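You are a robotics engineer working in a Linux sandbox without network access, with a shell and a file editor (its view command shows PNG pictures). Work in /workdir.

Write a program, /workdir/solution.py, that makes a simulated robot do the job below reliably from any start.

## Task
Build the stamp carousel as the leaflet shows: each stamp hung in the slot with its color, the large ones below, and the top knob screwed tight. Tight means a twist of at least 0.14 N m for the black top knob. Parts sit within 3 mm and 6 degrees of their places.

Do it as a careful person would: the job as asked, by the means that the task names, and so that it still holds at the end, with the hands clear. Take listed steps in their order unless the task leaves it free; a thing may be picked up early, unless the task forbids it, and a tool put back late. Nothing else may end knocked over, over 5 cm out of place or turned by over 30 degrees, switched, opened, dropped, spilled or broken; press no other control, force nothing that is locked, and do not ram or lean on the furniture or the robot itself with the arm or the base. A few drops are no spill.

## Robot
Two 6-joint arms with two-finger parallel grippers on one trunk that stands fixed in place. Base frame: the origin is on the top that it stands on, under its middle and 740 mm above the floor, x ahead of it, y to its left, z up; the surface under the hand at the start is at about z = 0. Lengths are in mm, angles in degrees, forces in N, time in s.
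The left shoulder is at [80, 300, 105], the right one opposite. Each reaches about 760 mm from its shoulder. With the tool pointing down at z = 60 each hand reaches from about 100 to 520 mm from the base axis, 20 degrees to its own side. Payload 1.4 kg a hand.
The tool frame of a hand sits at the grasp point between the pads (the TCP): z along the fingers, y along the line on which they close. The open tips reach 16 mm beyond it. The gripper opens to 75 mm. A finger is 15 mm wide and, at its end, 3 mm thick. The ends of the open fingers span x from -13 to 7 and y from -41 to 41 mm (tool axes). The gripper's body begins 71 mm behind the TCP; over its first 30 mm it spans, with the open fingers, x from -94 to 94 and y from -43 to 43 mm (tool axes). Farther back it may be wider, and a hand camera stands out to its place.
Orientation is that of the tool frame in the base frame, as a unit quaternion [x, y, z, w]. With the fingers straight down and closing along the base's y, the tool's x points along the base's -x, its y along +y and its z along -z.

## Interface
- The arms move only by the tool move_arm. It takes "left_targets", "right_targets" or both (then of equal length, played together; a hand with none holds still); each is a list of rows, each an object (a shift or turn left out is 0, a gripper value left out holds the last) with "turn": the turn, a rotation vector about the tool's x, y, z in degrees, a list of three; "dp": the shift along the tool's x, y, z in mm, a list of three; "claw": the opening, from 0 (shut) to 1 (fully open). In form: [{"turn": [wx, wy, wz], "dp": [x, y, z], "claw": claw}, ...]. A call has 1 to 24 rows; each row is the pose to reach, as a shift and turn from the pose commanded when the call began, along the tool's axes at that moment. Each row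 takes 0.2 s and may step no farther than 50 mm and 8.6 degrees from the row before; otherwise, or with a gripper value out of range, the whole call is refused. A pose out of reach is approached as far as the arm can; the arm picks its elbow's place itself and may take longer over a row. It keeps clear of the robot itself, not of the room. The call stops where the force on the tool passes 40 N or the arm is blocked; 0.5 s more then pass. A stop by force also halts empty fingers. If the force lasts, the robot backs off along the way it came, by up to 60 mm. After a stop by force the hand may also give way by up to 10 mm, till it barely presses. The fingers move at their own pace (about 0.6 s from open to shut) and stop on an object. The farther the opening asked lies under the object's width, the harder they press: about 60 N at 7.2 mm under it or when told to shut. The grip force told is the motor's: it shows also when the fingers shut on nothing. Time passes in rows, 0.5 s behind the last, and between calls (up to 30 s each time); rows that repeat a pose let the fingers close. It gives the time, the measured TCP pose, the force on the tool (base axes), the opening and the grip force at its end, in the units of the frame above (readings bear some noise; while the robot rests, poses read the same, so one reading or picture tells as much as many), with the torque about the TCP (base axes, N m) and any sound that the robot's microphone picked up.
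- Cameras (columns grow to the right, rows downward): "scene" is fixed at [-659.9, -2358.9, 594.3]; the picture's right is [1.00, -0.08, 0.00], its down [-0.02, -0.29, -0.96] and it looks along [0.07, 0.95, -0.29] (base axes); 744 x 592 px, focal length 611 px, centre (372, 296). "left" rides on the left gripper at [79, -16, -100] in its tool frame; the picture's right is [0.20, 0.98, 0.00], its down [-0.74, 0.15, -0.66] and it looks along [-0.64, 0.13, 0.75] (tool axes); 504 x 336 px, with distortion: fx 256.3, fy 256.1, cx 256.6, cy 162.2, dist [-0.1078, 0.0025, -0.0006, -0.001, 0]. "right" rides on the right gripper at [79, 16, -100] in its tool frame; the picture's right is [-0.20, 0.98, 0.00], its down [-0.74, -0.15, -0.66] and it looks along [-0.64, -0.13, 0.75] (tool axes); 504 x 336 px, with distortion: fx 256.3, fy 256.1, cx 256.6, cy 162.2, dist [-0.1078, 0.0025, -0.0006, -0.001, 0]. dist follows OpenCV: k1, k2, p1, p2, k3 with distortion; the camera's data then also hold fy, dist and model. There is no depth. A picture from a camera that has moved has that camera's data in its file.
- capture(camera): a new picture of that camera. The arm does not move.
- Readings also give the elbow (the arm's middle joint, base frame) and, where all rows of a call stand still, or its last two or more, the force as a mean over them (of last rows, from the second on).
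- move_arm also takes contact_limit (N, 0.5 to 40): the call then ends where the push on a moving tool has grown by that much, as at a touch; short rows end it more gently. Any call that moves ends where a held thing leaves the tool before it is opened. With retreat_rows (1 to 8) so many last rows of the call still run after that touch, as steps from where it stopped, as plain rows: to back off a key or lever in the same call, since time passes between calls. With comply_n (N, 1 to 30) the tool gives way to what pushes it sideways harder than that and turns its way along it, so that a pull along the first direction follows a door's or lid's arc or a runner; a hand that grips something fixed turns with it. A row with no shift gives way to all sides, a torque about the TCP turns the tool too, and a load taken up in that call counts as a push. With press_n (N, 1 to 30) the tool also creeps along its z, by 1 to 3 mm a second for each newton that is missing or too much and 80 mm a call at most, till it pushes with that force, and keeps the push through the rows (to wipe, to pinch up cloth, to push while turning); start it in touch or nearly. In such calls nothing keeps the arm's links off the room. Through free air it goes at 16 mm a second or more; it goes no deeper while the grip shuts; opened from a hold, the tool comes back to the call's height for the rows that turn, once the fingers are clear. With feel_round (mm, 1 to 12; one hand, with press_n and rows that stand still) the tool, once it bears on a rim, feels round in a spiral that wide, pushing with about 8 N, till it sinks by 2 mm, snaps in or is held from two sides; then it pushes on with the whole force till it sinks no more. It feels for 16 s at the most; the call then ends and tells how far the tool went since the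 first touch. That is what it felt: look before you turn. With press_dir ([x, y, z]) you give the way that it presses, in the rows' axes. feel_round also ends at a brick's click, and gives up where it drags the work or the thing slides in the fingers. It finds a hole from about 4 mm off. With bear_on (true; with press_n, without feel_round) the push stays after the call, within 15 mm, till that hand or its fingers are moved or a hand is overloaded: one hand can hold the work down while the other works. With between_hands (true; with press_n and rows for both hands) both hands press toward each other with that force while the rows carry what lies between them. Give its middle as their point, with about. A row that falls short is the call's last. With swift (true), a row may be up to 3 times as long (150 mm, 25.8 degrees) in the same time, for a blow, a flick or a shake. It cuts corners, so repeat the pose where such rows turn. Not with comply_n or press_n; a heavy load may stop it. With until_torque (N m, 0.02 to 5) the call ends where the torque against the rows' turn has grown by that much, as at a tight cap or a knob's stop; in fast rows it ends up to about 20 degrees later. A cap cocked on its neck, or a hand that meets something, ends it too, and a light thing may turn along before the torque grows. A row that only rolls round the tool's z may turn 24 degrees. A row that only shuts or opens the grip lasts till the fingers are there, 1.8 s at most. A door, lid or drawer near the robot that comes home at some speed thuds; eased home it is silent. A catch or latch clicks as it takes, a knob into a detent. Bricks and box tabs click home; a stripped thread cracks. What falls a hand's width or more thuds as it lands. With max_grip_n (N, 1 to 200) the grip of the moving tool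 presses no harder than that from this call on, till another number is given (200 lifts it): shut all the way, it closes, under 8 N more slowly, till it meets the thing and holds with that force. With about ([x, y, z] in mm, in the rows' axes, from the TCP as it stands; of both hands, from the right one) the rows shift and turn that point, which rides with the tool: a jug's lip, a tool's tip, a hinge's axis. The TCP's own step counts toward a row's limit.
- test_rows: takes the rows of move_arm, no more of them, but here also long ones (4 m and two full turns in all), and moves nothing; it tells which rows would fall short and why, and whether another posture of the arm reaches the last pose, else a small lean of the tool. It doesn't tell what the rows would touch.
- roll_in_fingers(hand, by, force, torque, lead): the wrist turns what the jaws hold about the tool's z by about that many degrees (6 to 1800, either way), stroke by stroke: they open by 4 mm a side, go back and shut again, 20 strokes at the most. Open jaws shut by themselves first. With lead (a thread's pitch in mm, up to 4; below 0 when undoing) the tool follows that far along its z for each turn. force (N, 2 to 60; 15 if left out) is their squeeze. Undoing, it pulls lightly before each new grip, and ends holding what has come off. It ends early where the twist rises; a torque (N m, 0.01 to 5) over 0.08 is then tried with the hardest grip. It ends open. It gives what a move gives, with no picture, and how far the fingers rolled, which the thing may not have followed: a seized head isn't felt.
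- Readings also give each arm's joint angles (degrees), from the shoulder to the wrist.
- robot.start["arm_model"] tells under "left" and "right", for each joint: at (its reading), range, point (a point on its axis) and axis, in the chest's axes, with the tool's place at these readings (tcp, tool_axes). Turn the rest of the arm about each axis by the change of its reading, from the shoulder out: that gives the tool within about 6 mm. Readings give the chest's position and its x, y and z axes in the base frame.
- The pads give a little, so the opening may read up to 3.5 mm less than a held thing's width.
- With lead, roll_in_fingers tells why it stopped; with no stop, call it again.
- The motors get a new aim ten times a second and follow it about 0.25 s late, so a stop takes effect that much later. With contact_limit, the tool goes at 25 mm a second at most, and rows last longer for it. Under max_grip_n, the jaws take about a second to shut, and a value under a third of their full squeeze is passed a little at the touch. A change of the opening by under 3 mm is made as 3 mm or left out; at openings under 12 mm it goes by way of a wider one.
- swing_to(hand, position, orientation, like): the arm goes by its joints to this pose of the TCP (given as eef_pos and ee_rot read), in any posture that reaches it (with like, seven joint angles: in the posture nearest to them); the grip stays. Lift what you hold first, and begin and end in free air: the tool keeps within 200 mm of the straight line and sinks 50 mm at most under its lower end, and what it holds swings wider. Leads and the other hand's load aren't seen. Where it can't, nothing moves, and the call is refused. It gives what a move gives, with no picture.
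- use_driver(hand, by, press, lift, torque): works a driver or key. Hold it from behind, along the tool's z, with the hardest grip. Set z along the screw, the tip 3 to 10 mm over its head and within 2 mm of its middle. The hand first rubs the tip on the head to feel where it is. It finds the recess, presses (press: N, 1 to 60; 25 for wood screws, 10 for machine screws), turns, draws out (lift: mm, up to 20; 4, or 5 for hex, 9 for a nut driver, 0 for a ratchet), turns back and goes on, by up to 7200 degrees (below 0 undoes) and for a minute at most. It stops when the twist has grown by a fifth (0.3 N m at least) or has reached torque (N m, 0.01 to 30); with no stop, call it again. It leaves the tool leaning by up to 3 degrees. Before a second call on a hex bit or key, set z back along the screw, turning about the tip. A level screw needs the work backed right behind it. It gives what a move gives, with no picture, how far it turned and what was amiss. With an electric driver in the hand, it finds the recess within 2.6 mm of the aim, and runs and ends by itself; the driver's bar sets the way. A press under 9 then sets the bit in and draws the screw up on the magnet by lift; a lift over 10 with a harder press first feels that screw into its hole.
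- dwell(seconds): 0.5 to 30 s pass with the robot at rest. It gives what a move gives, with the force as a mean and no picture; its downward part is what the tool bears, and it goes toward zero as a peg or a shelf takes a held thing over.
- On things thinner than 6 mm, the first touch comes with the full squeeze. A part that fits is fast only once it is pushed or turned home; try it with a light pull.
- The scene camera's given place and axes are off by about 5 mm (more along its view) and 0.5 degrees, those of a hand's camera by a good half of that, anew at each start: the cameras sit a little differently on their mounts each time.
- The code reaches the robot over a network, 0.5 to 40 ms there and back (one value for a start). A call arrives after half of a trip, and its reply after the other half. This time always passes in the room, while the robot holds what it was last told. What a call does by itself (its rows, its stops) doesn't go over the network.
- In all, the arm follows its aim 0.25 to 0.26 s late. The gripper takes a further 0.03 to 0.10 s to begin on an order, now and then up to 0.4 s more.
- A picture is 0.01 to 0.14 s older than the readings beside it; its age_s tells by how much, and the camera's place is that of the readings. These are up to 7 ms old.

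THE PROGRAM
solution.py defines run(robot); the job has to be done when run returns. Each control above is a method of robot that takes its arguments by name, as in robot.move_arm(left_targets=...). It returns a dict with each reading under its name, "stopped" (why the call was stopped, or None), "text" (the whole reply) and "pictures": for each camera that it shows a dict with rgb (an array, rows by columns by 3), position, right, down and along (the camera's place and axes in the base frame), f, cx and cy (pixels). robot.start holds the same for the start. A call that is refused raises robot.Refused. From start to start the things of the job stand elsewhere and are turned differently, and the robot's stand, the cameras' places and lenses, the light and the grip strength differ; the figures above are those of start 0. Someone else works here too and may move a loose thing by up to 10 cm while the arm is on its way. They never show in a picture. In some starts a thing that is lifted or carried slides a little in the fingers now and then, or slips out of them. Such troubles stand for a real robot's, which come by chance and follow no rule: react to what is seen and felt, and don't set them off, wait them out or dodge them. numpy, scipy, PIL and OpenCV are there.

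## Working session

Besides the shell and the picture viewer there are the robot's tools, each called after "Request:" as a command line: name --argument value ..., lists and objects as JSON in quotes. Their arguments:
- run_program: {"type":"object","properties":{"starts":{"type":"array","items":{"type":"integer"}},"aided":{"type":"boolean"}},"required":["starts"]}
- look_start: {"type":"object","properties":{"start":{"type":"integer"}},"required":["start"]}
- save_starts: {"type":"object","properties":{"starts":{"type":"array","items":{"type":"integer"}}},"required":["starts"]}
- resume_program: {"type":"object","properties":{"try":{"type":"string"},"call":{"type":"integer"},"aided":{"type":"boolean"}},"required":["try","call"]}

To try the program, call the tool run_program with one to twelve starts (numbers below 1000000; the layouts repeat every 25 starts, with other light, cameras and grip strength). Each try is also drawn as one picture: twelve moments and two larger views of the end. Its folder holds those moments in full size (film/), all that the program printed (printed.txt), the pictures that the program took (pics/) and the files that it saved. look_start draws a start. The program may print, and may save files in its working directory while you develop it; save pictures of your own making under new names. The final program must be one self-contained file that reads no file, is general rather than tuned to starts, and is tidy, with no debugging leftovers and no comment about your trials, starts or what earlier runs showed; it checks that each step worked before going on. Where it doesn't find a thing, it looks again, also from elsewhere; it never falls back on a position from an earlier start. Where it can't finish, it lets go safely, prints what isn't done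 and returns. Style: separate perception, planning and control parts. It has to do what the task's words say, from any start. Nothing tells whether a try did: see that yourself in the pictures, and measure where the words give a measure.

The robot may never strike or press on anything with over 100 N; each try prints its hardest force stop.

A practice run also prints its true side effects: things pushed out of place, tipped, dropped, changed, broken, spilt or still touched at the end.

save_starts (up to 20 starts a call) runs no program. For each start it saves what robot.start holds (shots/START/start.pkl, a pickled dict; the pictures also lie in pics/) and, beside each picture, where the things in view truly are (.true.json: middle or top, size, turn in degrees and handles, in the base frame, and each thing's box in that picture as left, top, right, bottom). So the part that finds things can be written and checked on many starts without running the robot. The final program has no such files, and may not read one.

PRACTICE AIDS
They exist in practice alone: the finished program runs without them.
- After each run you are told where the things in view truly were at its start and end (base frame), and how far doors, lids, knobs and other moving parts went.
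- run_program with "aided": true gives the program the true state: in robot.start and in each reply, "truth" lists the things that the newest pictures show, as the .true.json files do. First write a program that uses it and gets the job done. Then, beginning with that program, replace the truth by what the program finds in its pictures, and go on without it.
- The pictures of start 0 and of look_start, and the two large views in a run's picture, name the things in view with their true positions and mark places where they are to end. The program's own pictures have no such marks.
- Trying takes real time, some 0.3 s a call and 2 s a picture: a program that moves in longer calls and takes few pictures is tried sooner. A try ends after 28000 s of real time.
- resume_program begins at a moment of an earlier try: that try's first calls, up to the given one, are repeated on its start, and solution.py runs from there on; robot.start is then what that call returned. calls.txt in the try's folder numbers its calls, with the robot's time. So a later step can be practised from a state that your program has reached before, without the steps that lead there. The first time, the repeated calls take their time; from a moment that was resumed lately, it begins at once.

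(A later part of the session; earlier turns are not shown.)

```bash
cd /workdir; cat src/f_find.py src/f_scene.py
```

```text
# ======================================================================================
# Perception: searching pictures for parts and reading their colors
# ======================================================================================

def table_grid(x, y, step):
    """Points (rows x columns x 3) on the table between these bounds."""
    return np.stack(np.meshgrid(np.arange(*x, step), np.arange(*y, step), [0.0], indexing="ij"), -1)[:, :, 0]


def peaks(grid, merit, apart, least):
    """The grid's points where the merit is the highest within so many steps, best first."""
    merit = merit.astype(np.float32)
    top = (merit >= cv2.dilate(merit, np.ones((2 * apart + 1,) * 2))) & (merit > least)
    return grid[top][np.argsort(-merit[top])]


def disc_sums(values, weights, radius):
    """Over a disc around each cell: the weighted sum, the weights' sum and the area."""
    disc = cv2.getStructuringElement(cv2.MORPH_ELLIPSE, (2 * int(radius) + 1,) * 2).astype(np.float32)
    return np.array([cv2.filter2D(np.float32(cells), -1, disc, borderType=cv2.BORDER_CONSTANT)
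                     for cells in (values * weights, weights)] + [np.full(values.shape, disc.sum())])


def find_wheel(view, kind, grid):
    """The best fit of a wheel anywhere on the table, even if the camera's place is known badly."""
    radius, slots = WHEELS[kind]
    cells = radius / (grid[1, 0, 0] - grid[0, 0, 0])
    pixels, distance = view.locate(grid)
    shade, shown = np.log(view.sample(pixels)[..., 2] + 10), view.shows(pixels) & (distance < 750)
    disc = disc_sums(shade, shown, cells)
    rim = disc_sums(shade, shown, 1.25 * cells) - disc
    contrast = disc[0] / np.maximum(disc[1], 1) - rim[0] / np.maximum(rim[1], 1)
    angles, fits = np.arange(0, 360, 2.5), []
    for spot in peaks(grid, contrast * (disc[1] > 0.55 * disc[2]) * (rim[1] > 0.4 * rim[2]), int(cells), 0.22)[:2]:
        pixels = view.locate(spot + direction(angles) * [[[radius - DOT_INSET]], [[radius - 12]]])[0]
        shade, shown = view.sample(pixels).min(-1), view.shows(pixels)
        wave = np.sum(shown * (np.median(shade) - shade) * np.exp(1j * slots * angles * RAD))
        pose = inverse(view.pose) @ standing(*spot, np.angle(wave, deg=True) / slots)
        fits.append(fit_shape(view, SHAPES[kind], pose, (15, 15, 25, 4, 4, 6), (9, 7, 5, 3, 2, 1.5)))
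    return max((fit for fit in fits if fit.support > 0.8 and fit.samples > 120), key=lambda fit: fit.support,
               default=None)


def blob_spots(views, grid, height, radius):
    """Places over which the pictures show a patch unlike what lies this far around it, best first."""
    total, weight = np.zeros((2,) + grid.shape[:2])
    for view in views:
        pixels, distance = view.locate(grid + height * UP)
        near = view.shows(pixels, border=8) & (distance < 700)
        pixels, distance = pixels[near], distance[near]
        stretch = np.sqrt(1 + np.sum(((pixels - view.centre) / view.focal) ** 2, 1))
        around = pixels + circle(radius, count=8)[:, None, :2] * (view.focal[0] * stretch / distance)[:, None]
        soft = cv2.GaussianBlur(np.log(view.rgb + 10), (0, 0), 0.075 * radius)
        contrast = np.sort(np.linalg.norm(view.sample(around, soft) - view.sample(pixels, soft), axis=-1), 0)[2]
        trust = np.minimum(1, (400 / distance) ** 2)
        total[near] += trust * contrast / (contrast + 0.4)
        weight[near] += trust
    return peaks(grid, cv2.GaussianBlur(total / (weight + 0.5), (0, 0), 0.06 * radius), int(radius / 4), 0.12)


def align(views, shape, poses, reach):
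    """Of these poses, each shifted over the table by up to reach, the one that best meets edges."""
    shifts = box(*[np.linspace(-reach, reach, int(reach) + 1)] * 2, [0])
    total, weight = np.zeros((2, len(poses), len(shifts)))
    for view in views:
        back = inverse(view.pose)
        for number, pose in enumerate(poses):
            line = outline(view, shape, back @ pose, spacing=3)
            if len(line.points) > 10:
                middle = apply(back @ pose, line.points).mean(0)
                pixels = line.pixels + (view.project(middle + shifts @ back[:3, :3].T) - view.project(middle))[:, None]
                step = np.clip(500 / middle[2], 1.2, 3) * line.normals
                contrast = np.linalg.norm(view.sample(pixels + step) - view.sample(pixels - step), axis=-1)
                shown = view.shows(pixels)
                total[number] += np.sum(shown * contrast / (contrast + 25), 1)
                weight[number] += shown.sum(1)
    number, best = np.unravel_index(np.argmax(total / (weight + 10)), total.shape)
    return shifted(poses[number], shifts[best])


def trial(views, kind, spot, rest):
    """How well (0 to 1) the pictures agree on a part of this kind near the spot, and its place."""
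    shape = SHAPES[kind]
    if lean_of(rest) > 45:
        pose = align(views, shape, standing(*spot, np.arange(0, 360, 12)) @ rest, 20)
        pose = align(views, shape, pose @ inverse(rest) @ standing(0, 0, 0, np.arange(-9, 10, 3)) @ rest, 4)
    else:
        pose = align(views, shape, [standing(*spot)], 30 if kind == "foot" else 14)
        if kind in STAMPS:
            pose = align(views, shape, pose @ standing(0, 0, 0, np.arange(0, 180, 15)), 4)
    fits = [fit_shape(view, shape, inverse(view.pose) @ pose, (1.5, 1.5, 1, 0.3, 0.3, 5), (3, 2, 1.5),
                      pivot=inverse(rest)) for view in views]
    weights = np.minimum([fit.samples for fit in fits], 70)
    return weights @ [fit.support for fit in fits] / (weights.sum() + 8), Place(pose, rest)


def sight_quality(view, cameras, points, border=22):
    """How well (0 to 1) each camera pose shows each point, with the lens and mask of this view."""
    local = apply(inverse(cameras), points)
    distance = np.linalg.norm(local, axis=-1)
    steep = (cameras[:, None, 2, 3] - points[:, 2]) / distance
    shown = view.shows(view.project(local), border) & (local[..., 2] > 20)
    return shown * np.minimum(1, (420 / distance) ** 2) * np.clip(steep / 0.6, 0, 1)


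def patch_color(view, points, least=0.99):
    """The median color at points of the base frame; NaN if too few of them are shown."""
    pixels = view.locate(points)[0]
    shown = view.shows(pixels)
    return np.median(view.sample(pixels[shown]), 0) if shown.mean() >= least else np.full(3, np.nan)


def handle_color(view, kind, pose):
    radius, bottom = STAMPS[kind][2:]
    return patch_color(view, apply(pose, box(*[(-0.4 * radius, 0, 0.4 * radius)] * 2, (bottom + 5, bottom + 10))))


def dot_colors(view, kind, pose):
    """The colors of a wheel's dots, free of the cast that the white between them has."""
    radius, slots = WHEELS[kind]
    patch = circle(3.5, PLATE_TOP, 8, (radius - DOT_INSET, 0))
    colors = np.array([patch_color(view, apply(pose @ turn, patch))
                       for turn in standing(0, 0, 0, np.arange(2 * slots) * 180 / slots)])
    whites = colors[1::2][np.isfinite(colors[1::2, 0])]
    return colors[::2] * 220 / (np.median(whites, 0) if len(whites) else np.nan)


def color_distances(colors, names):
    """How unlike each color is to each named one, whatever the brightness; 0 where none was seen."""
    both = np.vstack([colors, [COLORS[name] for name in names]])
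    chroma = both - both.mean(1, keepdims=True)
    tints = chroma / (np.linalg.norm(chroma, axis=1) + 0.15 * both.max(1) + 3)[:, None]
    return np.nan_to_num(np.linalg.norm(tints[:len(colors), None] - tints[len(colors):], axis=2))


def median_color(colors):
    colors = np.reshape(colors, (-1, 3))
    colors = colors[np.isfinite(colors[:, 0])]
    return np.median(colors, 0) if len(colors) else np.full(3, np.nan)


def name_colors(colors, palette):
    """A different name of the palette for each color."""
    return [palette[index] for index in linear_sum_assignment(color_distances(colors, palette) ** 2)[1]]


def shows_block(view, shape, pose):
    """Whether enough of a stamp's block is in sight to tell how it is turned."""
    return np.sum(outline(view, shape, pose).paints == "wood") >= 25


def label_evidence(view, kind, pose, shape):
    """Above 0 if the picture shows the white label on the block's -y side or bare wood on its +y side."""
    half_length, half_width = STAMPS[kind][:2]
    local = inverse(view.pose) @ pose
    eye = inverse(local)[:3, 3]
    size = abs(unit(eye)[1]) * 10 * view.focal[0] / np.linalg.norm(eye)
    view = view.without([apply(local, solid.points) for solid in shape.solids[3:]], 0)
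    face = box(np.linspace(-0.75, 0.75, 9) * half_length, [np.sign(eye[1]) * half_width], (6, 8.5, 11))
    pixels = view.project(apply(local, face))
    shown = view.shows(pixels)
    if shown.mean() < 0.6:
        return 0.0
    red, _, blue = view.sample(pixels[shown]).mean(0) + 1
    return -np.sign(eye[1]) * np.clip(blue / red - 0.56, -0.15, 0.15) * np.clip(size - 1.2, 0, 8) ** 1.5


# ======================================================================================
# Perception: what is known of the parts, kept up to date with every picture
# ======================================================================================

class Part:
    """A part of the kit. label is the evidence that a stamp's label is on its -y side."""

    def __init__(self, kind, place):
        self.kind, self.shape, self.place = kind, SHAPES[kind], place
        self.color, self.dots, self.label = None, None, 0.0
        self.fitted, self.tight, self.lost, self.abandoned = kind == "foot", False, False, False
        self.inspected = self.reseated = 0

    def __str__(self):
        return self.kind.replace(" ", f" {self.color} ") if self.color else self.kind

    @property
    def pose(self):
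        return self.place.pose

    @property
    def centre(self):
        return apply(self.pose, [self.shape.middle * UP])[0]

    @property
    def hulls(self):
        pose = self.pose
        return [apply(pose, points) for points in self.shape.bulk]

    @property
    def resting(self):
        return isinstance(self.place, Place) and not self.lost

    @property
    def lying(self):
        return self.resting and lean_of(self.pose) > 45

    def distance(self, points):
        """How far the points are beside the part, seen from above."""
        x, y, radius = column(np.concatenate(self.hulls))[:3]
        return np.linalg.norm(points[..., :2] - [x, y], axis=-1) - radius

    def note_label(self, evidence):
        """Adds evidence, and turns the stamp's frame round if the label is on the other side."""
        self.label += evidence
        if self.label < 0:
            self.label, half_turn = -self.label, standing(0, 0, 0, 180)
            if isinstance(self.place, Place):
                self.place.rest = self.place.rest @ half_turn
            else:
                self.place.offset = self.place.offset @ half_turn


class Scene:
    """The parts that were found. Its pose is that of the post, on which the carousel is built."""

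    TABLE = (-30, 620)

    def __init__(self):
        self.map, self.parts = Map(), []

    def all_of(self, kind):
        return [part for part in self.parts if part.kind == kind]

    def one(self, kind):
        return next(iter(self.all_of(kind)), None)

    def held_by(self, arm):
        return next((part for part in self.parts if getattr(part.place, "base", None) is arm), None)

    def missing(self):
        return [kind for kind, count in COUNTS.items() if len(self.all_of(kind)) < count]

    @property
    def pose(self):
        return standing(*self.one("foot").pose[:2, 3])

    def wheel_for(self, stamp):
        return next(self.one(wheel) for wheel in CARRIES if CARRIES[wheel] == stamp.kind)

    def seat_of(self, stamp, out=0.0, up=0.0):
        """The pose of a stamp in the slot of its color."""
        wheel = self.wheel_for(stamp)
        return wheel.pose @ slot_pose(wheel.kind, wheel.dots.index(stamp.color) * 360 / len(wheel.dots), out, up)

    def miss_of(self, stamp):
        """The twist from its seat to a stamp, taken at its head: x runs along the rim, y toward the post."""
        head = standing(0, 0, STAMPS[stamp.kind][3])
        return to_twist(inverse(self.seat_of(stamp) @ head) @ stamp.pose @ head)

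    def settle(self, part):
        """Notes where a part that leaves the fingers will come to rest."""
        pose = part.pose
        on_post = inverse(self.pose) @ pose
        if part.kind in SEATS and np.linalg.norm(on_post[:2, 3]) < 8 and pose[2, 3] < POST_TOP + 3:
            height = np.clip(pose[2, 3], SEATS["knob"], KNOB_START) if part.kind == "knob" else SEATS[part.kind]
            part.place = Attached(self, standing(0, 0, height, yaw_of(on_post)))
        elif part.kind in STAMPS and self.wheel_for(part).fitted and gap(self.seat_of(part), pose)[0] < 20:
            part.place = Attached(self.wheel_for(part), inverse(self.wheel_for(part).pose) @ self.seat_of(part))
        else:
            rest = min(rests_of(part.kind), key=lambda rest: np.linalg.norm(rest[2, :3] - pose[2, :3]))
            part.place, part.lost = Place(pose, rest), pose[2, 3] > rest[2, 3] + 5

    def unblocked(self, view, pose, middle, ignore=()):
        """The view without the parts that may hide one at this pose."""
        camera, hulls = view.pose, []
        reach = np.linalg.norm(pose[:2, 3] - camera[:2, 3])
        height = apply(pose, [middle * UP])[0, 2]
        for part in self.parts:
            if part not in ignore and not part.lost:
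                nearer = np.linalg.norm(part.pose[:2, 3] - camera[:2, 3]) < reach - 5
                hulls += [hull for hull in part.hulls
                          if hull[:, 2].min() > height - 1.5 or (nearer and hull[:, 2].max() > pose[2, 3] + 6)]
        return view.without([apply(inverse(camera), hull) for hull in hulls])

    def view_of(self, view, part):
        return self.unblocked(view, part.pose, part.shape.middle, [part])

    @staticmethod
    def best_views(views, point, count):
        merits = np.array([sight_quality(view, view.pose[None], point[None], 12)[0, 0]
                           / np.linalg.norm(view.pose[:3, 3] - point) for view in views])
        return [views[index] for index in np.argsort(-merits)[:count] if merits[index] > 3e-4]

    def sight(self, view, part, slack=3.0):
        """Fits a resting part near its place in one picture, and keeps a good fit for the map."""
        pose = inverse(view.pose) @ part.pose
        middle = apply(pose, [part.shape.middle * UP])[0]
        if not 30 < middle[2] < 700 or np.any(abs(view.project(middle) - view.centre) > 0.6 * view.size):
            return None
        view = self.view_of(view, part)
        wide = np.clip(slack * view.focal[0] / middle[2], 3, 10)
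        fit = fit_shape(view, part.shape, pose, (slack, slack, 1.2, 0.6, 0.6, 5), (wide, 0.7 * wide, 3, 2, 1.5),
                        pivot=inverse(part.place.rest))
        if fit.samples < 25:
            return None
        if fit.support > 0.66:
            self.map.sightings.append(Sighting(view, fit, part.place))
            if part.kind in STAMPS:
                part.note_label(label_evidence(view, part.kind, view.pose @ fit.pose, part.shape))
        return fit

    def find_wheels(self, views):
        """Wheels show their whole pose in one picture, so the arms are first calibrated on them."""
        grid = table_grid(self.TABLE, (-750, 1100), 5)
        for view, kind in itertools.product(views, WHEELS):
            fit = find_wheel(view, kind, grid)
            if fit and all(wheel.resting and wheel.dots is None for wheel in self.all_of(kind)):
                if not self.one(kind):
                    self.parts.append(Part(kind, Place(view.pose @ fit.pose)))
                wheel = self.one(kind)
                turn = yaw_of(wheel.pose) - yaw_of(view.pose @ fit.pose)
                pose = fit.pose @ standing(0, 0, 0, turn - wrap(turn, 360 / WHEELS[kind][1]))
                fit = fit_shape(view, wheel.shape, pose, (15, 15, 25, 4, 4, 6), (2, 1.5))
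                self.map.sightings.append(Sighting(view, fit, wheel.place))
        self.map.adjust((300, 100, 30, 10, 3, 3))

    def is_taken(self, point, ignore=None, room=6.0):
        return any(part.distance(point) < room for part in self.parts if part.resting and part is not ignore)

    def candidates(self, views, kind, grid, count, ignore=None, rest=np.eye(4)):
        """The likeliest places of such a part that no other part explains, with their scores."""
        middle = apply(rest, [SHAPES[kind].middle * UP])[0, 2]
        spots = blob_spots(views, grid, middle, 75 if kind == "foot" else 20)
        found = []
        for spot in itertools.islice((spot for spot in spots if not self.is_taken(spot, ignore)), count):
            best = [self.unblocked(view, standing(*spot), middle, [ignore])
                    for view in self.best_views(views, spot + middle * UP, 3)]
            if best:
                found.append((*trial(best, kind, spot, rest), kind))
        return found

    def discover(self, views, kinds, stretch, least):
        """Adds the missing parts of these kinds that can be found on this stretch of the table.
        Returns the other places at which one may be, the likeliest first."""
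        views = [view for view in views if self.map.knows(view.model)]
        grid = table_grid(self.TABLE, stretch, 3)
        count = 8 + sum(COUNTS[kind] - len(self.all_of(kind)) for kind in kinds)
        found = [one for kind in kinds if kind in self.missing() for one in self.candidates(views, kind, grid, count)]
        found, new = sorted(found, key=lambda one: -one[0]), []
        for score, place, kind in found:
            if score > least and kind in self.missing() and not self.is_taken(place.pose[:3, 3]):
                new.append(Part(kind, place))
                self.parts.append(new[-1])
        for view, part in itertools.product(views, new):
            self.sight(view, part, 4)
        self.map.adjust((10, 3))
        leads = [place.pose[:3, 3] for score, place, kind in found if kind in self.missing()]
        return [lead for lead in leads if not self.is_taken(lead)]

    def read_colors(self, views):
        """Names the colors of the stamps and dots that have none yet."""
        for kind in STAMPS:
            new = [stamp for stamp in self.all_of(kind) if not stamp.color]
            free = [name for name in PALETTES[kind] if all(stamp.color != name for stamp in self.all_of(kind))]
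            colors = [median_color([handle_color(self.view_of(view, stamp), kind, stamp.pose)
                                    for view in self.best_views(views, stamp.centre, 5)]) for stamp in new]
            for stamp, name in zip(new, name_colors(colors, free) if new else ()):
                stamp.color = name
        for wheel in (part for part in self.parts if part.kind in WHEELS and not part.dots):
            colors = np.array([dot_colors(self.view_of(view, wheel), wheel.kind, wheel.pose)
                               for view in self.best_views(views, wheel.centre, 7)])
            wheel.dots = name_colors([median_color(dot) for dot in np.swapaxes(colors, 0, 1)], PALETTES[wheel.kind])

    def review(self, view, skip=None):
        """Checks the resting parts against a new picture, and follows those that were moved."""
        fits = {part: self.sight(view, part) for part in self.parts if part.resting and part is not skip}
        self.map.adjust()
        for part, fit in fits.items():
            if fit and fit.support < 0.42 and fit.samples > 40 and (part.color or part.kind not in STAMPS):
                self.refind([view], part, 125, 0.7)

    @staticmethod
    def by_dots(view, wheel, pose):
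        """The wheel's pose, turned by whole slots so that the dots' colors are in their places."""
        slots = len(wheel.dots)
        distances = color_distances(dot_colors(view, wheel.kind, pose), wheel.dots)
        shift = np.argmin([np.trace(np.roll(distances, -shift, 0)) + 1.2 * (shift > 0) for shift in range(slots)])
        return pose @ standing(0, 0, 0, shift * 360 / slots)

    def refind(self, views, part, reach, least):
        """Looks for a part up to reach from where it was; tells whether it was found."""
        x, y = part.pose[:2, 3]
        if part.kind in WHEELS:
            grid = table_grid((x - reach - 110, x + reach + 110), (y - reach - 110, y + reach + 110), 5)
            fits = [(view, find_wheel(view, part.kind, grid)) for view in views]
            found = [(fit.support, Place(self.by_dots(view, part, view.pose @ fit.pose))) for view, fit in fits if fit]
        else:
            grid = table_grid((x - reach, x + reach), (y - reach, y + reach), 3)
            found = [one[:2] for rest in rests_of(part.kind)[::2]
                     for one in self.candidates(views, part.kind, grid, int(reach / 20), part, rest)]
        for score, place in sorted(found, key=lambda one: -one[0]):
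            if part.color:
                color = median_color([handle_color(view, part.kind, place.pose) for view in views])
                score *= color_distances([color], [part.color])[0, 0] < 0.3
            if score > least:
                part.place, part.lost, part.label = place, False, 0.0
                for view in views:
                    self.sight(view, part)
                self.map.adjust()
                return True
        return False

    def check_yaw(self, view, stamp):
        """Turns a standing stamp on the map if a close picture shows its block clearly better that way."""
        view, pose = self.view_of(view, stamp), inverse(view.pose) @ stamp.pose
        fits = [fit_shape(view, stamp.shape, pose @ turn, (4, 4, 1.2, 0.6, 0.6, 8), (8, 5, 3, 2, 1.5))
                for turn in standing(0, 0, 0, [0, 20, -20, 40, -40, 60, -60, 80, -80])]
        best = max(fits, key=lambda fit: fit.support)
        if best.support > max(0.66, fits[0].support + 0.03) and gap(fits[0].pose, best.pose)[1] > 5:
            stamp.place = Place(view.pose @ best.pose)
            stamp.label *= gap(pose, best.pose)[1] < 40

    def measure(self, view, part):
        """The pose of a resting part as this picture shows it, if it is near its place."""
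        if part.kind in STAMPS and not part.lying:
            self.check_yaw(view, part)
        rest, fit = part.place.rest, self.sight(view, part, 4)
        if not fit or fit.support < 0.55:
            return None
        level = view.pose @ fit.pose @ inverse(rest)
        return standing(*level[:3, 3], yaw_of(level)) @ part.place.rest

    def measure_held(self, view, part, shape=None):
        """Corrects how the part sits in the fingers; tells whether the picture shows it there.
        It can slide and pitch between the jaws, but hardly move across them."""
        shape, hold, back = shape or part.shape, part.place.offset, inverse(view.model.mount)
        tool = inverse(hold)
        pivot = standing(0, 0, (tool @ [0, 0, 7, 1])[2], heading(tool[:3, 1]) - 90)
        slips = [(0, 0), (8, 0), (-8, 0), (0, -5), (16, -2), (-16, -2)]
        starts = [hold @ pivot @ frame(rot(1, pitch), slide * UP) @ inverse(pivot) for pitch, slide in slips]
        plain = part.kind not in STAMPS or shows_block(view, shape, back @ hold)
        slack, enough = ((2, 0.8, 2, 1, 4, 4), 0.8) if plain else ((1.5, 0.8, 1.5, 0.5, 1, 0.1), 0.55)
        best = best_fit((fit_shape(view, shape, back @ start, slack, (9, 6, 4, 3, 2, 1.5), back @ hold, pivot)
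                         for start in starts), enough)
        if best.merit < 0.5:
            return False
        part.place.offset = inverse(back) @ best.pose
        if part.kind in STAMPS:
            part.note_label(label_evidence(view, part.kind, view.pose @ best.pose, shape))
        return True

    def measure_wheel(self, view, wheel):
        """Corrects the pose of a wheel on the post; tells whether the picture shows it there."""
        view, back = self.view_of(view, wheel), inverse(view.pose)
        level = self.pose @ standing(0, 0, SEATS[wheel.kind], yaw_of(wheel.pose))
        best = best_fit((fit_shape(view, wheel.shape, back @ level @ standing(0, 0, 0, turn), (2, 2, 1.5, 1, 1, 8),
                                   (8, 5, 3, 2, 1.5), back @ level) for turn in (0, 7, -7, 14, -14, 21, -21, 28)), 0.8)
        if best.merit < 0.62 or best.samples < 50:
            return False
        wheel.place.offset = inverse(self.pose) @ self.by_dots(view, wheel, view.pose @ best.pose)
        return True

    def measure_hung(self, view, stamp):
        """How far a stamp hangs from its seat, as a share of what is good enough, if the picture shows it."""
        wheel, seat = self.wheel_for(stamp), self.seat_of(stamp)
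        view = self.unblocked(view, seat, stamp.shape.middle, [stamp, wheel])
        shape, pose = hung_shape(wheel.kind), inverse(view.pose) @ seat
        slack = (1, 3, 0.4, 1, 1, 6 if shows_block(view, shape, pose) else 0.1)
        fit = fit_shape(view, shape, pose, slack, (8, 5, 3, 2, 1.5), pivot=standing(0, 0, shape.middle))
        if fit.support < 0.5:
            return None
        stamp.place = Attached(wheel, inverse(wheel.pose) @ view.pose @ fit.pose)
        miss = self.miss_of(stamp)
        if abs(miss[5]) < 5:
            stamp.place.offset = stamp.place.offset @ standing(0, 0, 0, -miss[5])
        return max(-miss[1] / 1.8, abs(miss[5]) / 5, 0.01)

    def measure_threaded(self, view, part):
        """Corrects the pose of a part on the post; tells whether the picture shows it at its place."""
        fit = fit_shape(self.view_of(view, part), part.shape, inverse(view.pose) @ part.pose, (1, 1, 4, 1, 1, 3),
                        (8, 5, 3, 2, 1.5))
        x, y, z = (inverse(self.pose) @ view.pose @ fit.pose)[:3, 3]
        seated = fit.support > 0.5 and -4.5 < z - SEATS[part.kind] < (12 if part.kind == "knob" else 4.5)
        if seated:
            part.place.offset = standing(x, y, z)
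        return seated
```

```bash
cd /workdir; cat src/g_space.py src/k_control.py
```

```text
# ======================================================================================
# Planning: free space, routes and places to look from
# ======================================================================================

def balls(points, radius):
    return np.concatenate([points, np.broadcast_to(radius, points.shape[:-1])[..., None]], -1)


def hand_balls(hand, opening):
    """The fingers, gripper and camera as balls (x, y, z, radius) in the tool's frame."""
    pieces = [balls(box(np.linspace(-83, -3, 6), np.linspace(-40, 40, 6), [-73]), 12),
              balls(box((-69, -44, -19), (-26, 0, 26), [-102]), 27),
              balls(np.array([[22, 0, -116], [42, -5, -116], [62, -10, -116]]) * [1, SIDES[hand], 1], 14),
              balls(np.array([[87, -17 * SIDES[hand], -110]]), 27)]
    for z in (14.5, 9, 2, -7, -18, -31, -45, -54):
        back, radius = np.interp(z, FINGER[:, 0], FINGER[:, 1]), np.interp(z, FINGER[:, 0], FINGER[:, 2]) / 2
        x = np.linspace(back + radius, FINGER_EDGE - radius, int((FINGER_EDGE - back) / (6 + radius)) + 1)
        pieces.append(balls(box(x, np.array([-1, 1]) * (opening / 2 + radius), [z]), radius))
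    return np.concatenate(pieces)


def arm_balls(points):
    """Balls along the arm from the middle of the upper arm to the wrist."""
    shares = np.array([[3, 3, 0, 0], [1.5, 4.5, 0, 0], [0, 6, 0, 0], [0, 5, 1, 0], [0, 4, 2, 0], [0, 3, 3, 0],
                       [0, 2, 4, 0], [0, 1, 5, 0], [0, 0, 6, 0], [0, 0, 3, 3], [0, 0, 0, 6]]) / 6
    return balls(shares @ points, 46)


def own_room(joints, hand):
    """The room between a hand and its own arm's base plate and upper arm. The robot stops the hand
    well short of them, at a room of about 7."""
    spheres = np.array([(-56, 0, -59, 67), (82, -18.5 * SIDES[hand], -120, 19), (-4.5, 52, -61, 20), (-4.5, -52, -61, 20),
                        (1, 41, -5, 13.5), (1, -41, -5, 13.5)])
    points, tools = links(joints)
    centres = apply(tools, spheres[:, :3])
    room = []
    for start, end, radius in ((*box([2], (-71, 71), [46]), 37.5), (points[:, None, 0], points[:, None, 1], 46)):
        share = np.clip(np.sum((centres - start) * (end - start), -1) / np.sum((end - start) ** 2, -1), 0, 1)
        room.append(np.linalg.norm(centres - start - share[..., None] * (end - start), axis=-1) - spheres[:, 3] - radius)
    return 7 + np.min(room, (0, 2)) / 2


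@dataclass
class Bench:
    """The bounds of the work: its sides, the leaflets that lean back from a line in front and end
    on the left, and the edge beyond which other work lies flat on the table to the right."""
    sides: tuple
    front: float = 540.0
    leaflets_end: float = np.inf
    other_work: float = -np.inf

    def room(self, x, y, z):
        ahead = np.maximum(0.88 * (self.front + 0.5 * z - x), y - self.leaflets_end)
        beside = np.minimum(y - self.sides[0], self.sides[1] - y)
        return np.minimum(np.minimum(ahead, beside), np.maximum(y - self.other_work, z - 32))


class Space:
    """What an arm has to keep clear of: upright columns, the bench's bounds and a floor."""

    FAR, TIP_GRACE = 30.0, 11.0

    def __init__(self, model, columns, bench, floor=0.0):
        self.model, self.bench, self.floor = model, bench, floor
        self.columns = np.array(columns, np.float32)

    def around(self, spheres):
        """The clearance, up to FAR, of each set of balls in a stack."""
        x, y, z, radius = np.moveaxis(spheres.astype(np.float32), -1, 0)
        free = np.minimum((self.bench.room(x, y, z) - radius).min(-1), self.FAR)
        low = np.stack([(axis - radius).min(-1) for axis in (x, y, z)], -1)[:, None] - self.FAR
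        high = np.stack([(axis + radius).max(-1) for axis in (x, y, z)], -1)[:, None] + self.FAR
        cx, cy, size, bottom, top = self.columns.T
        close = np.all((low < np.c_[cx + size, cy + size, top]) & (high > np.c_[cx - size, cy - size, bottom]), -1)
        for index in np.flatnonzero(close.any(0)):
            near = close[:, index]
            beside = np.hypot(x[near] - cx[index], y[near] - cy[index]) - size[index]
            beyond = np.maximum(bottom[index] - z[near], z[near] - top[index])
            distance = np.hypot(np.maximum(beside, 0), np.maximum(beyond, 0))
            distance += np.minimum(np.maximum(beside, beyond), 0) - radius[near]
            free[near] = np.minimum(free[near], distance.min(-1))
        return free

    def rooms(self, joints, opening, load=None):
        """For each setting of the joints: the room around the arm and the points that it carries,
        and their height. The fingertips count as higher than they are, as they have to reach down."""
        free, height = np.full((2, len(joints)), -99.0)
        local = hand_balls(self.model.hand, opening)
        valid = np.flatnonzero(joint_room(joints) > 0.5)
        for some in np.split(valid, np.arange(500, len(valid), 500)) if len(valid) else ():
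            points, tools = self.model.links(joints[some])
            hand = balls(apply(tools, local[:, :3]), local[:, 3])
            height[some] = np.min(hand[..., 2] - local[:, 3] + self.TIP_GRACE * (local[:, 2] > -10), -1)
            free[some] = np.min([self.around(hand), self.around(arm_balls(points)),
                                 own_room(joints[some], self.model.hand)], 0)
            if load is not None:
                carried = apply(tools, load)
                height[some] = np.minimum(height[some], carried[..., 2].min(-1))
                free[some] = np.minimum(free[some], self.around(balls(carried, 0)))
        return free, height

    def clearance(self, joints, opening):
        free, height = self.rooms(joints, opening)
        return np.minimum(free, height - self.floor)

    def costs(self, tools, opening):
        """For each sequence of tool poses: how awkward it is, and infinity where it is not possible."""
        joints = self.model.joints(tools)
        room = joint_ease(joints).min(-1)
        free = np.zeros(room.shape)
        free[room > 3] = self.clearance(joints[room > 3].reshape(-1, 6), opening).reshape(-1, tools.shape[-3]).min(1)
        costs = 2 * np.clip(1 - room / 15, 0, 1) ** 2 + 4 * np.clip(1 - free / 14, 0, 1) ** 2
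        costs += np.sum((abs(joints[..., 4:]).max(-2) / [80, 160]) ** 2, -1)
        return np.where(free > 3, costs, np.inf)


def joint_ease(joints):
    """The joints' room to their limits, where a stretched elbow counts as a limit too."""
    return np.minimum(joint_room(joints), np.nan_to_num(0.6 * (joints[..., 2] - FOREARM_BEND - 5), nan=-90))


def joint_line(start, goal):
    return np.linspace(start, goal, int(abs(goal - start) @ JOINT_LEVERS / 22) + 2)


def find_route(space, start, goal, opening, load=None, margin=22.0):
    """A clear path of the joints, or None. Trees grow from both ends, mostly upward, until they meet."""
    tightest, lowest = space.rooms(np.array([start, goal]), opening, load)
    places = links(np.array([start, goal]))[1][:, :3, 3]

    def farthest(a, b):
        """How far the line from a to b is clear. Near the ends, room and height need only grow."""
        line = joint_line(a, b)[1:]
        away = np.linalg.norm(links(line)[1][:, None, :3, 3] - places, axis=2)
        free, height = space.rooms(line, opening, load)
        clear = ((free >= np.minimum(margin, (tightest - 1.5 + 0.15 * away).min(1)))
                 & (height >= np.minimum(space.floor + margin, (lowest - 3 + 0.2 * away).min(1))))
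        return b if clear.all() else line[clear.argmin() - 2] if clear.argmin() > 1 else None

    def grow(branches, target):
        branch = min(branches, key=lambda branch: np.linalg.norm((branch[-1] - target) * JOINT_LEVERS))
        tip = farthest(branch[-1], target)
        if tip is not None:
            branches.append(branch + [tip])
        return tip

    def shortened(stops):
        stops = [a + (b - a) * share for a, b in zip(stops, stops[1:]) for share in (0, 0.33, 0.67)] + [goal]
        path, at = [start], 0
        while at < len(stops) - 1:
            at = next((to for to in range(len(stops) - 1, at, -1) if farthest(stops[at], stops[to]) is stops[to]), at + 1)
            path.extend(joint_line(path[-1], stops[at])[1:])
        return np.array(path[1:])

    chance, trees = np.random.default_rng(0), ([[start]], [[goal]])
    if farthest(start, goal) is goal:
        return joint_line(start, goal)[1:]
    for attempt in range(200):
        side = attempt % 2
        target = trees[side][chance.integers(len(trees[side]))][-1] + chance.uniform(8, 40) * chance.normal(
            [0, -0.7, -0.2, -0.3, 0, 0], [0.6, 0.6, 0.7, 0.6, 0.3, 0.4])
        tip = grow(trees[side], np.clip(target, JOINT_LOW + 4, JOINT_HIGH - 4))
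        if tip is not None and grow(trees[1 - side], tip) is tip:
            return shortened(trees[0][-1] + trees[1][-1][-2::-1])
    return None


def high_lookouts():
    """Settings of the joints that hold the hand above the tallest thing of the kit."""
    raised = solve_joints(np.array([tool_pose((reach, 0, 265), 0, tilt)
                                    for reach, tilt in ((230, 29), (310, 29), (390, 33), (470, 47))]))
    turns = [(swivel, 0, 0, 0, sway, roll) for swivel in range(-90, 91, 15) for sway in (-25, 0, 25)
             for roll in (-110, -60, 0, 60, 110)]
    return (raised[:, None] + np.array(turns)).reshape(-1, 6)


def choose_lookouts(space, view, points, need, most):
    """Lookouts that together show each point as often as is needed, and the need that is left."""
    settings = high_lookouts()
    settings = settings[space.clearance(settings, SHUT) > 22]
    quality = sight_quality(view, space.model.camera(settings), points)
    chosen = []
    while len(chosen) < most and len(settings):
        gains = np.minimum(quality, need).sum(1)
        best = gains.argmax()
        if gains[best] < 0.015 * len(points):
            break
        chosen.append(settings[best])
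        need = np.maximum(need - quality[best], 0)
        quality[abs(settings - settings[best]).max(1) < 28] = 0
    return sorted(chosen, key=lambda joints: (joints[5], joints[0])), need


# ======================================================================================
# Control: moving a soft arm precisely
# ======================================================================================

class Stopped(Trouble):
    """The robot ended a move before its last row."""


class Friction:
    """How far each joint trails its command, learned from the moves made."""

    USUAL = np.array([[0.42, 0.0, 0.0], [0.38, 0.15, -0.1], [0.45, 0.13, -0.25],
                      [0.95, 0.38, -0.05], [0.9, 0.8, 0.0], [0.7, 0.0, 0.0]])
    FIRMNESS = np.diag([2.0, 40.0, 3.0])
    SOFTNESS = np.array([0.72, 0.72, 0.72, 5.7, 5.7, 5.7])

    def __init__(self):
        self.normal = np.tile(self.FIRMNESS, (6, 1, 1))
        self.moment = self.USUAL @ self.FIRMNESS
        self.terms = self.USUAL.copy()
        self.payload = 0.0

    def band(self, joints):
        """The middle and half the width of the range of commands at which a joint stays put."""
        sag = self.SOFTNESS * gravity_load(joints, 0, self.payload)
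        return self.terms[:, 2] - sag, self.terms[:, 0] + self.terms[:, 1] * abs(gravity_load(joints))

    def learn(self, joints, short, sense):
        """Takes in by how much the joints that moved in this sense fell short."""
        causes = np.stack([sense, sense * abs(gravity_load(joints)), np.ones(6)], 1)
        causes *= ((sense != 0) & (abs(short) < 0.7))[:, None]
        self.normal += causes[:, :, None] * causes[:, None]
        self.moment += causes * (np.sum(causes * self.terms, 1) + short)[:, None]
        self.terms = np.linalg.solve(self.normal, self.moment[..., None])[..., 0]


def paced(path, speed, ease):
    """Rows along a path of joints, about speed mm each; with ease they die down at the end."""
    steps = np.maximum(np.linalg.norm(np.diff(links(path)[1][:, :3, 3], axis=0), axis=1),
                       5 * abs(np.diff(path, axis=0)).max(1))
    length = np.r_[0, np.cumsum(steps + 1e-6)]
    places, step = [0.0], 0.0
    while places[-1] < length[-1]:
        left = length[-1] - places[-1]
        step = min(speed, step + 14, 0.42 * left + 0.25 if ease else 0.6 * left + 5)
        places.append(places[-1] + step)
    return np.stack([np.interp(places[1:], length, joint) for joint in path.T], 1)


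class Arm:
    """One arm: its readings, its model and the moves that it can make."""

    ROWS, ROW_SHIFT, ROW_TURN = 24, 48.0, 8.3

    def __init__(self, robot, hand, model):
        self.robot, self.hand, self.model = robot, hand, model
        self.friction = Friction()
        self.claw, self.sense = 1.0, np.zeros(6)
        self._read(robot.start)
        self.command = self.joints.copy()

    def _read(self, reply):
        """Takes the joints from all that tells about them: their own readings and the tool's pose."""
        angles, side = reply[f"{self.hand}_joint angles"], -SIDES[self.hand]
        joints = np.array([side * angles[0], angles[1], angles[3], angles[4], side * (angles[5] - 90),
                           side * angles[6]])
        told = frame(Rotation.from_quat(reply[f"{self.hand}_ee_rot"]).as_matrix(), reply[f"{self.hand}_eef_pos"])
        misses = to_twist(inverse(arm_base(self.hand) @ links(joints + 0.01 * np.eye(7, 6, -1))[1]) @ told)
        slope = (misses[0] - misses[1:]).T / 0.01
        self.joints = joints + np.linalg.solve(slope.T @ slope + 2.5 * np.eye(6), slope.T @ misses[0])
        self.opening = reply[f"{self.hand}_width"]
        self.torque = reply[f"{self.hand}_wrist_torque"][2]

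    @property
    def pose(self):
        return self.model.tool(self.joints, self.sense)

    @property
    def strain(self):
        """Each joint's push as a share of its friction: beyond 1, something holds it back."""
        middle, half = self.friction.band(self.joints)
        return (self.command - self.joints - middle) / half

    def synchronize(self):
        """Makes the robot's commanded pose a known one, where the arm is."""
        self.command = np.clip(self.joints + self.friction.band(self.joints)[0], JOINT_LOW + 1, JOINT_HIGH - 1)
        pose = arm_base(self.hand) @ links(self.command)[1]
        try:
            self._read(self.robot.swing_to(hand=self.hand, position=pose[:3, 3].tolist(),
                                           orientation=Rotation.from_matrix(pose[:3, :3]).as_quat().tolist()))
        except self.robot.Refused:
            self.command = self.joints.copy()

    def _rows(self, commands):
        steps = to_twist(inverse(links(self.command)[1]) @ links(commands)[1])
        return {f"{self.hand}_targets": [{"dp": step[:3].tolist(), "turn": step[3:].tolist(), "claw": self.claw}
                                         for step in steps]}

    def send(self, commands, **options):
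        """Plays these joint commands, a row for each, and more where a step is too long for one."""
        rows = [self.command]
        for command in np.clip(commands, JOINT_LOW + 0.3, JOINT_HIGH - 0.3):
            shift, turn = gap(*links([rows[-1], command])[1])
            count = int(1.05 * max(shift / self.ROW_SHIFT, turn / self.ROW_TURN)) + 1
            rows.extend(np.linspace(rows[-1], command, count + 1)[1:])
        for end in range(len(rows), 1, -self.ROWS)[::-1]:
            batch = rows[max(end - self.ROWS, 1):end]
            try:
                reply = self.robot.move_arm(**self._rows(batch), **options)
            except self.robot.Refused as refusal:
                raise Stopped(refusal) from None
            self._read(reply)
            self.command = batch[-1]
            hindrance = reply["stopped"] or next((reply[key] for key in reply if "out of reach" in key), None)
            if hindrance:
                self.synchronize()
                raise Stopped(hindrance)

    def _leading(self, rows):
        """Commands that are ahead of these joints by their friction, and the way each pushes at the end."""
        pushes = [np.clip(self.strain, -1, 1)]
        for move in np.diff(rows, axis=0, prepend=[self.joints]):
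            pushes.append(np.clip(pushes[-1] + move / 0.2, -1, 1))
            self.sense = np.clip(self.sense + move / 0.2, -1, 1)
        middle, half = self.friction.band(rows)
        return rows + middle + half * pushes[1:], pushes[-1]

    def push_through(self, rows, **options):
        """Plays these joints, a row for each, and keeps pushing at the end."""
        self.send(self._leading(rows)[0], **options)

    def relax(self):
        self.send([self.joints + self.friction.band(self.joints)[0]])

    def follow(self, path, speed=38.0, end="rest"):
        """Leads the joints along the path.

        It ends at "rest", eased in with the joints relaxed, the same after a "touch" that may
        have held it back, still pushing ("push"), or just "roughly".
        """
        eased = end in ("rest", "touch")
        rows = paced(np.vstack([self.joints, path]), speed, eased)
        slid = abs(rows[-1] - np.vstack([self.joints, rows])[-9:][0]) > 0.7
        commands, push = self._leading(rows)
        if eased:
            commands = np.vstack([commands, commands[-1] - np.outer([0, 0.5, 1], self.friction.band(rows[-1])[1] * push)])
        self.send(commands)
        if end == "rest":
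            self.friction.learn(self.joints, rows[-1] - self.joints, np.rint(push) * slid)

    def joints_along(self, poses):
        """The readings at which the tool is at these poses, when it comes there along them."""
        moves = np.diff(self.model.joints(poses), axis=0, prepend=[self.model.joints(self.pose)])
        path = self.model.joints(poses, np.clip(self.sense + np.cumsum(moves, 0) / 0.2, -1, 1))
        if joint_room(path).min() < 0:
            raise Trouble("out of reach")
        return path

    def slide(self, *poses, speed=10.0, end="rest"):
        """Moves the tool through the poses on straight lines."""
        lines = [between(a, b, np.linspace(0, 1, int(sum(gap(a, b)) / 8) + 2)[1:])
                 for a, b in zip((self.pose,) + poses, poses)]
        self.follow(self.joints_along(np.concatenate(lines)), speed, end)

    def grip(self, opening, force=200):
        self.claw = float(np.clip(opening / FULL_OPENING, 0, 1))
        self.send([self.command], max_grip_n=force)
```

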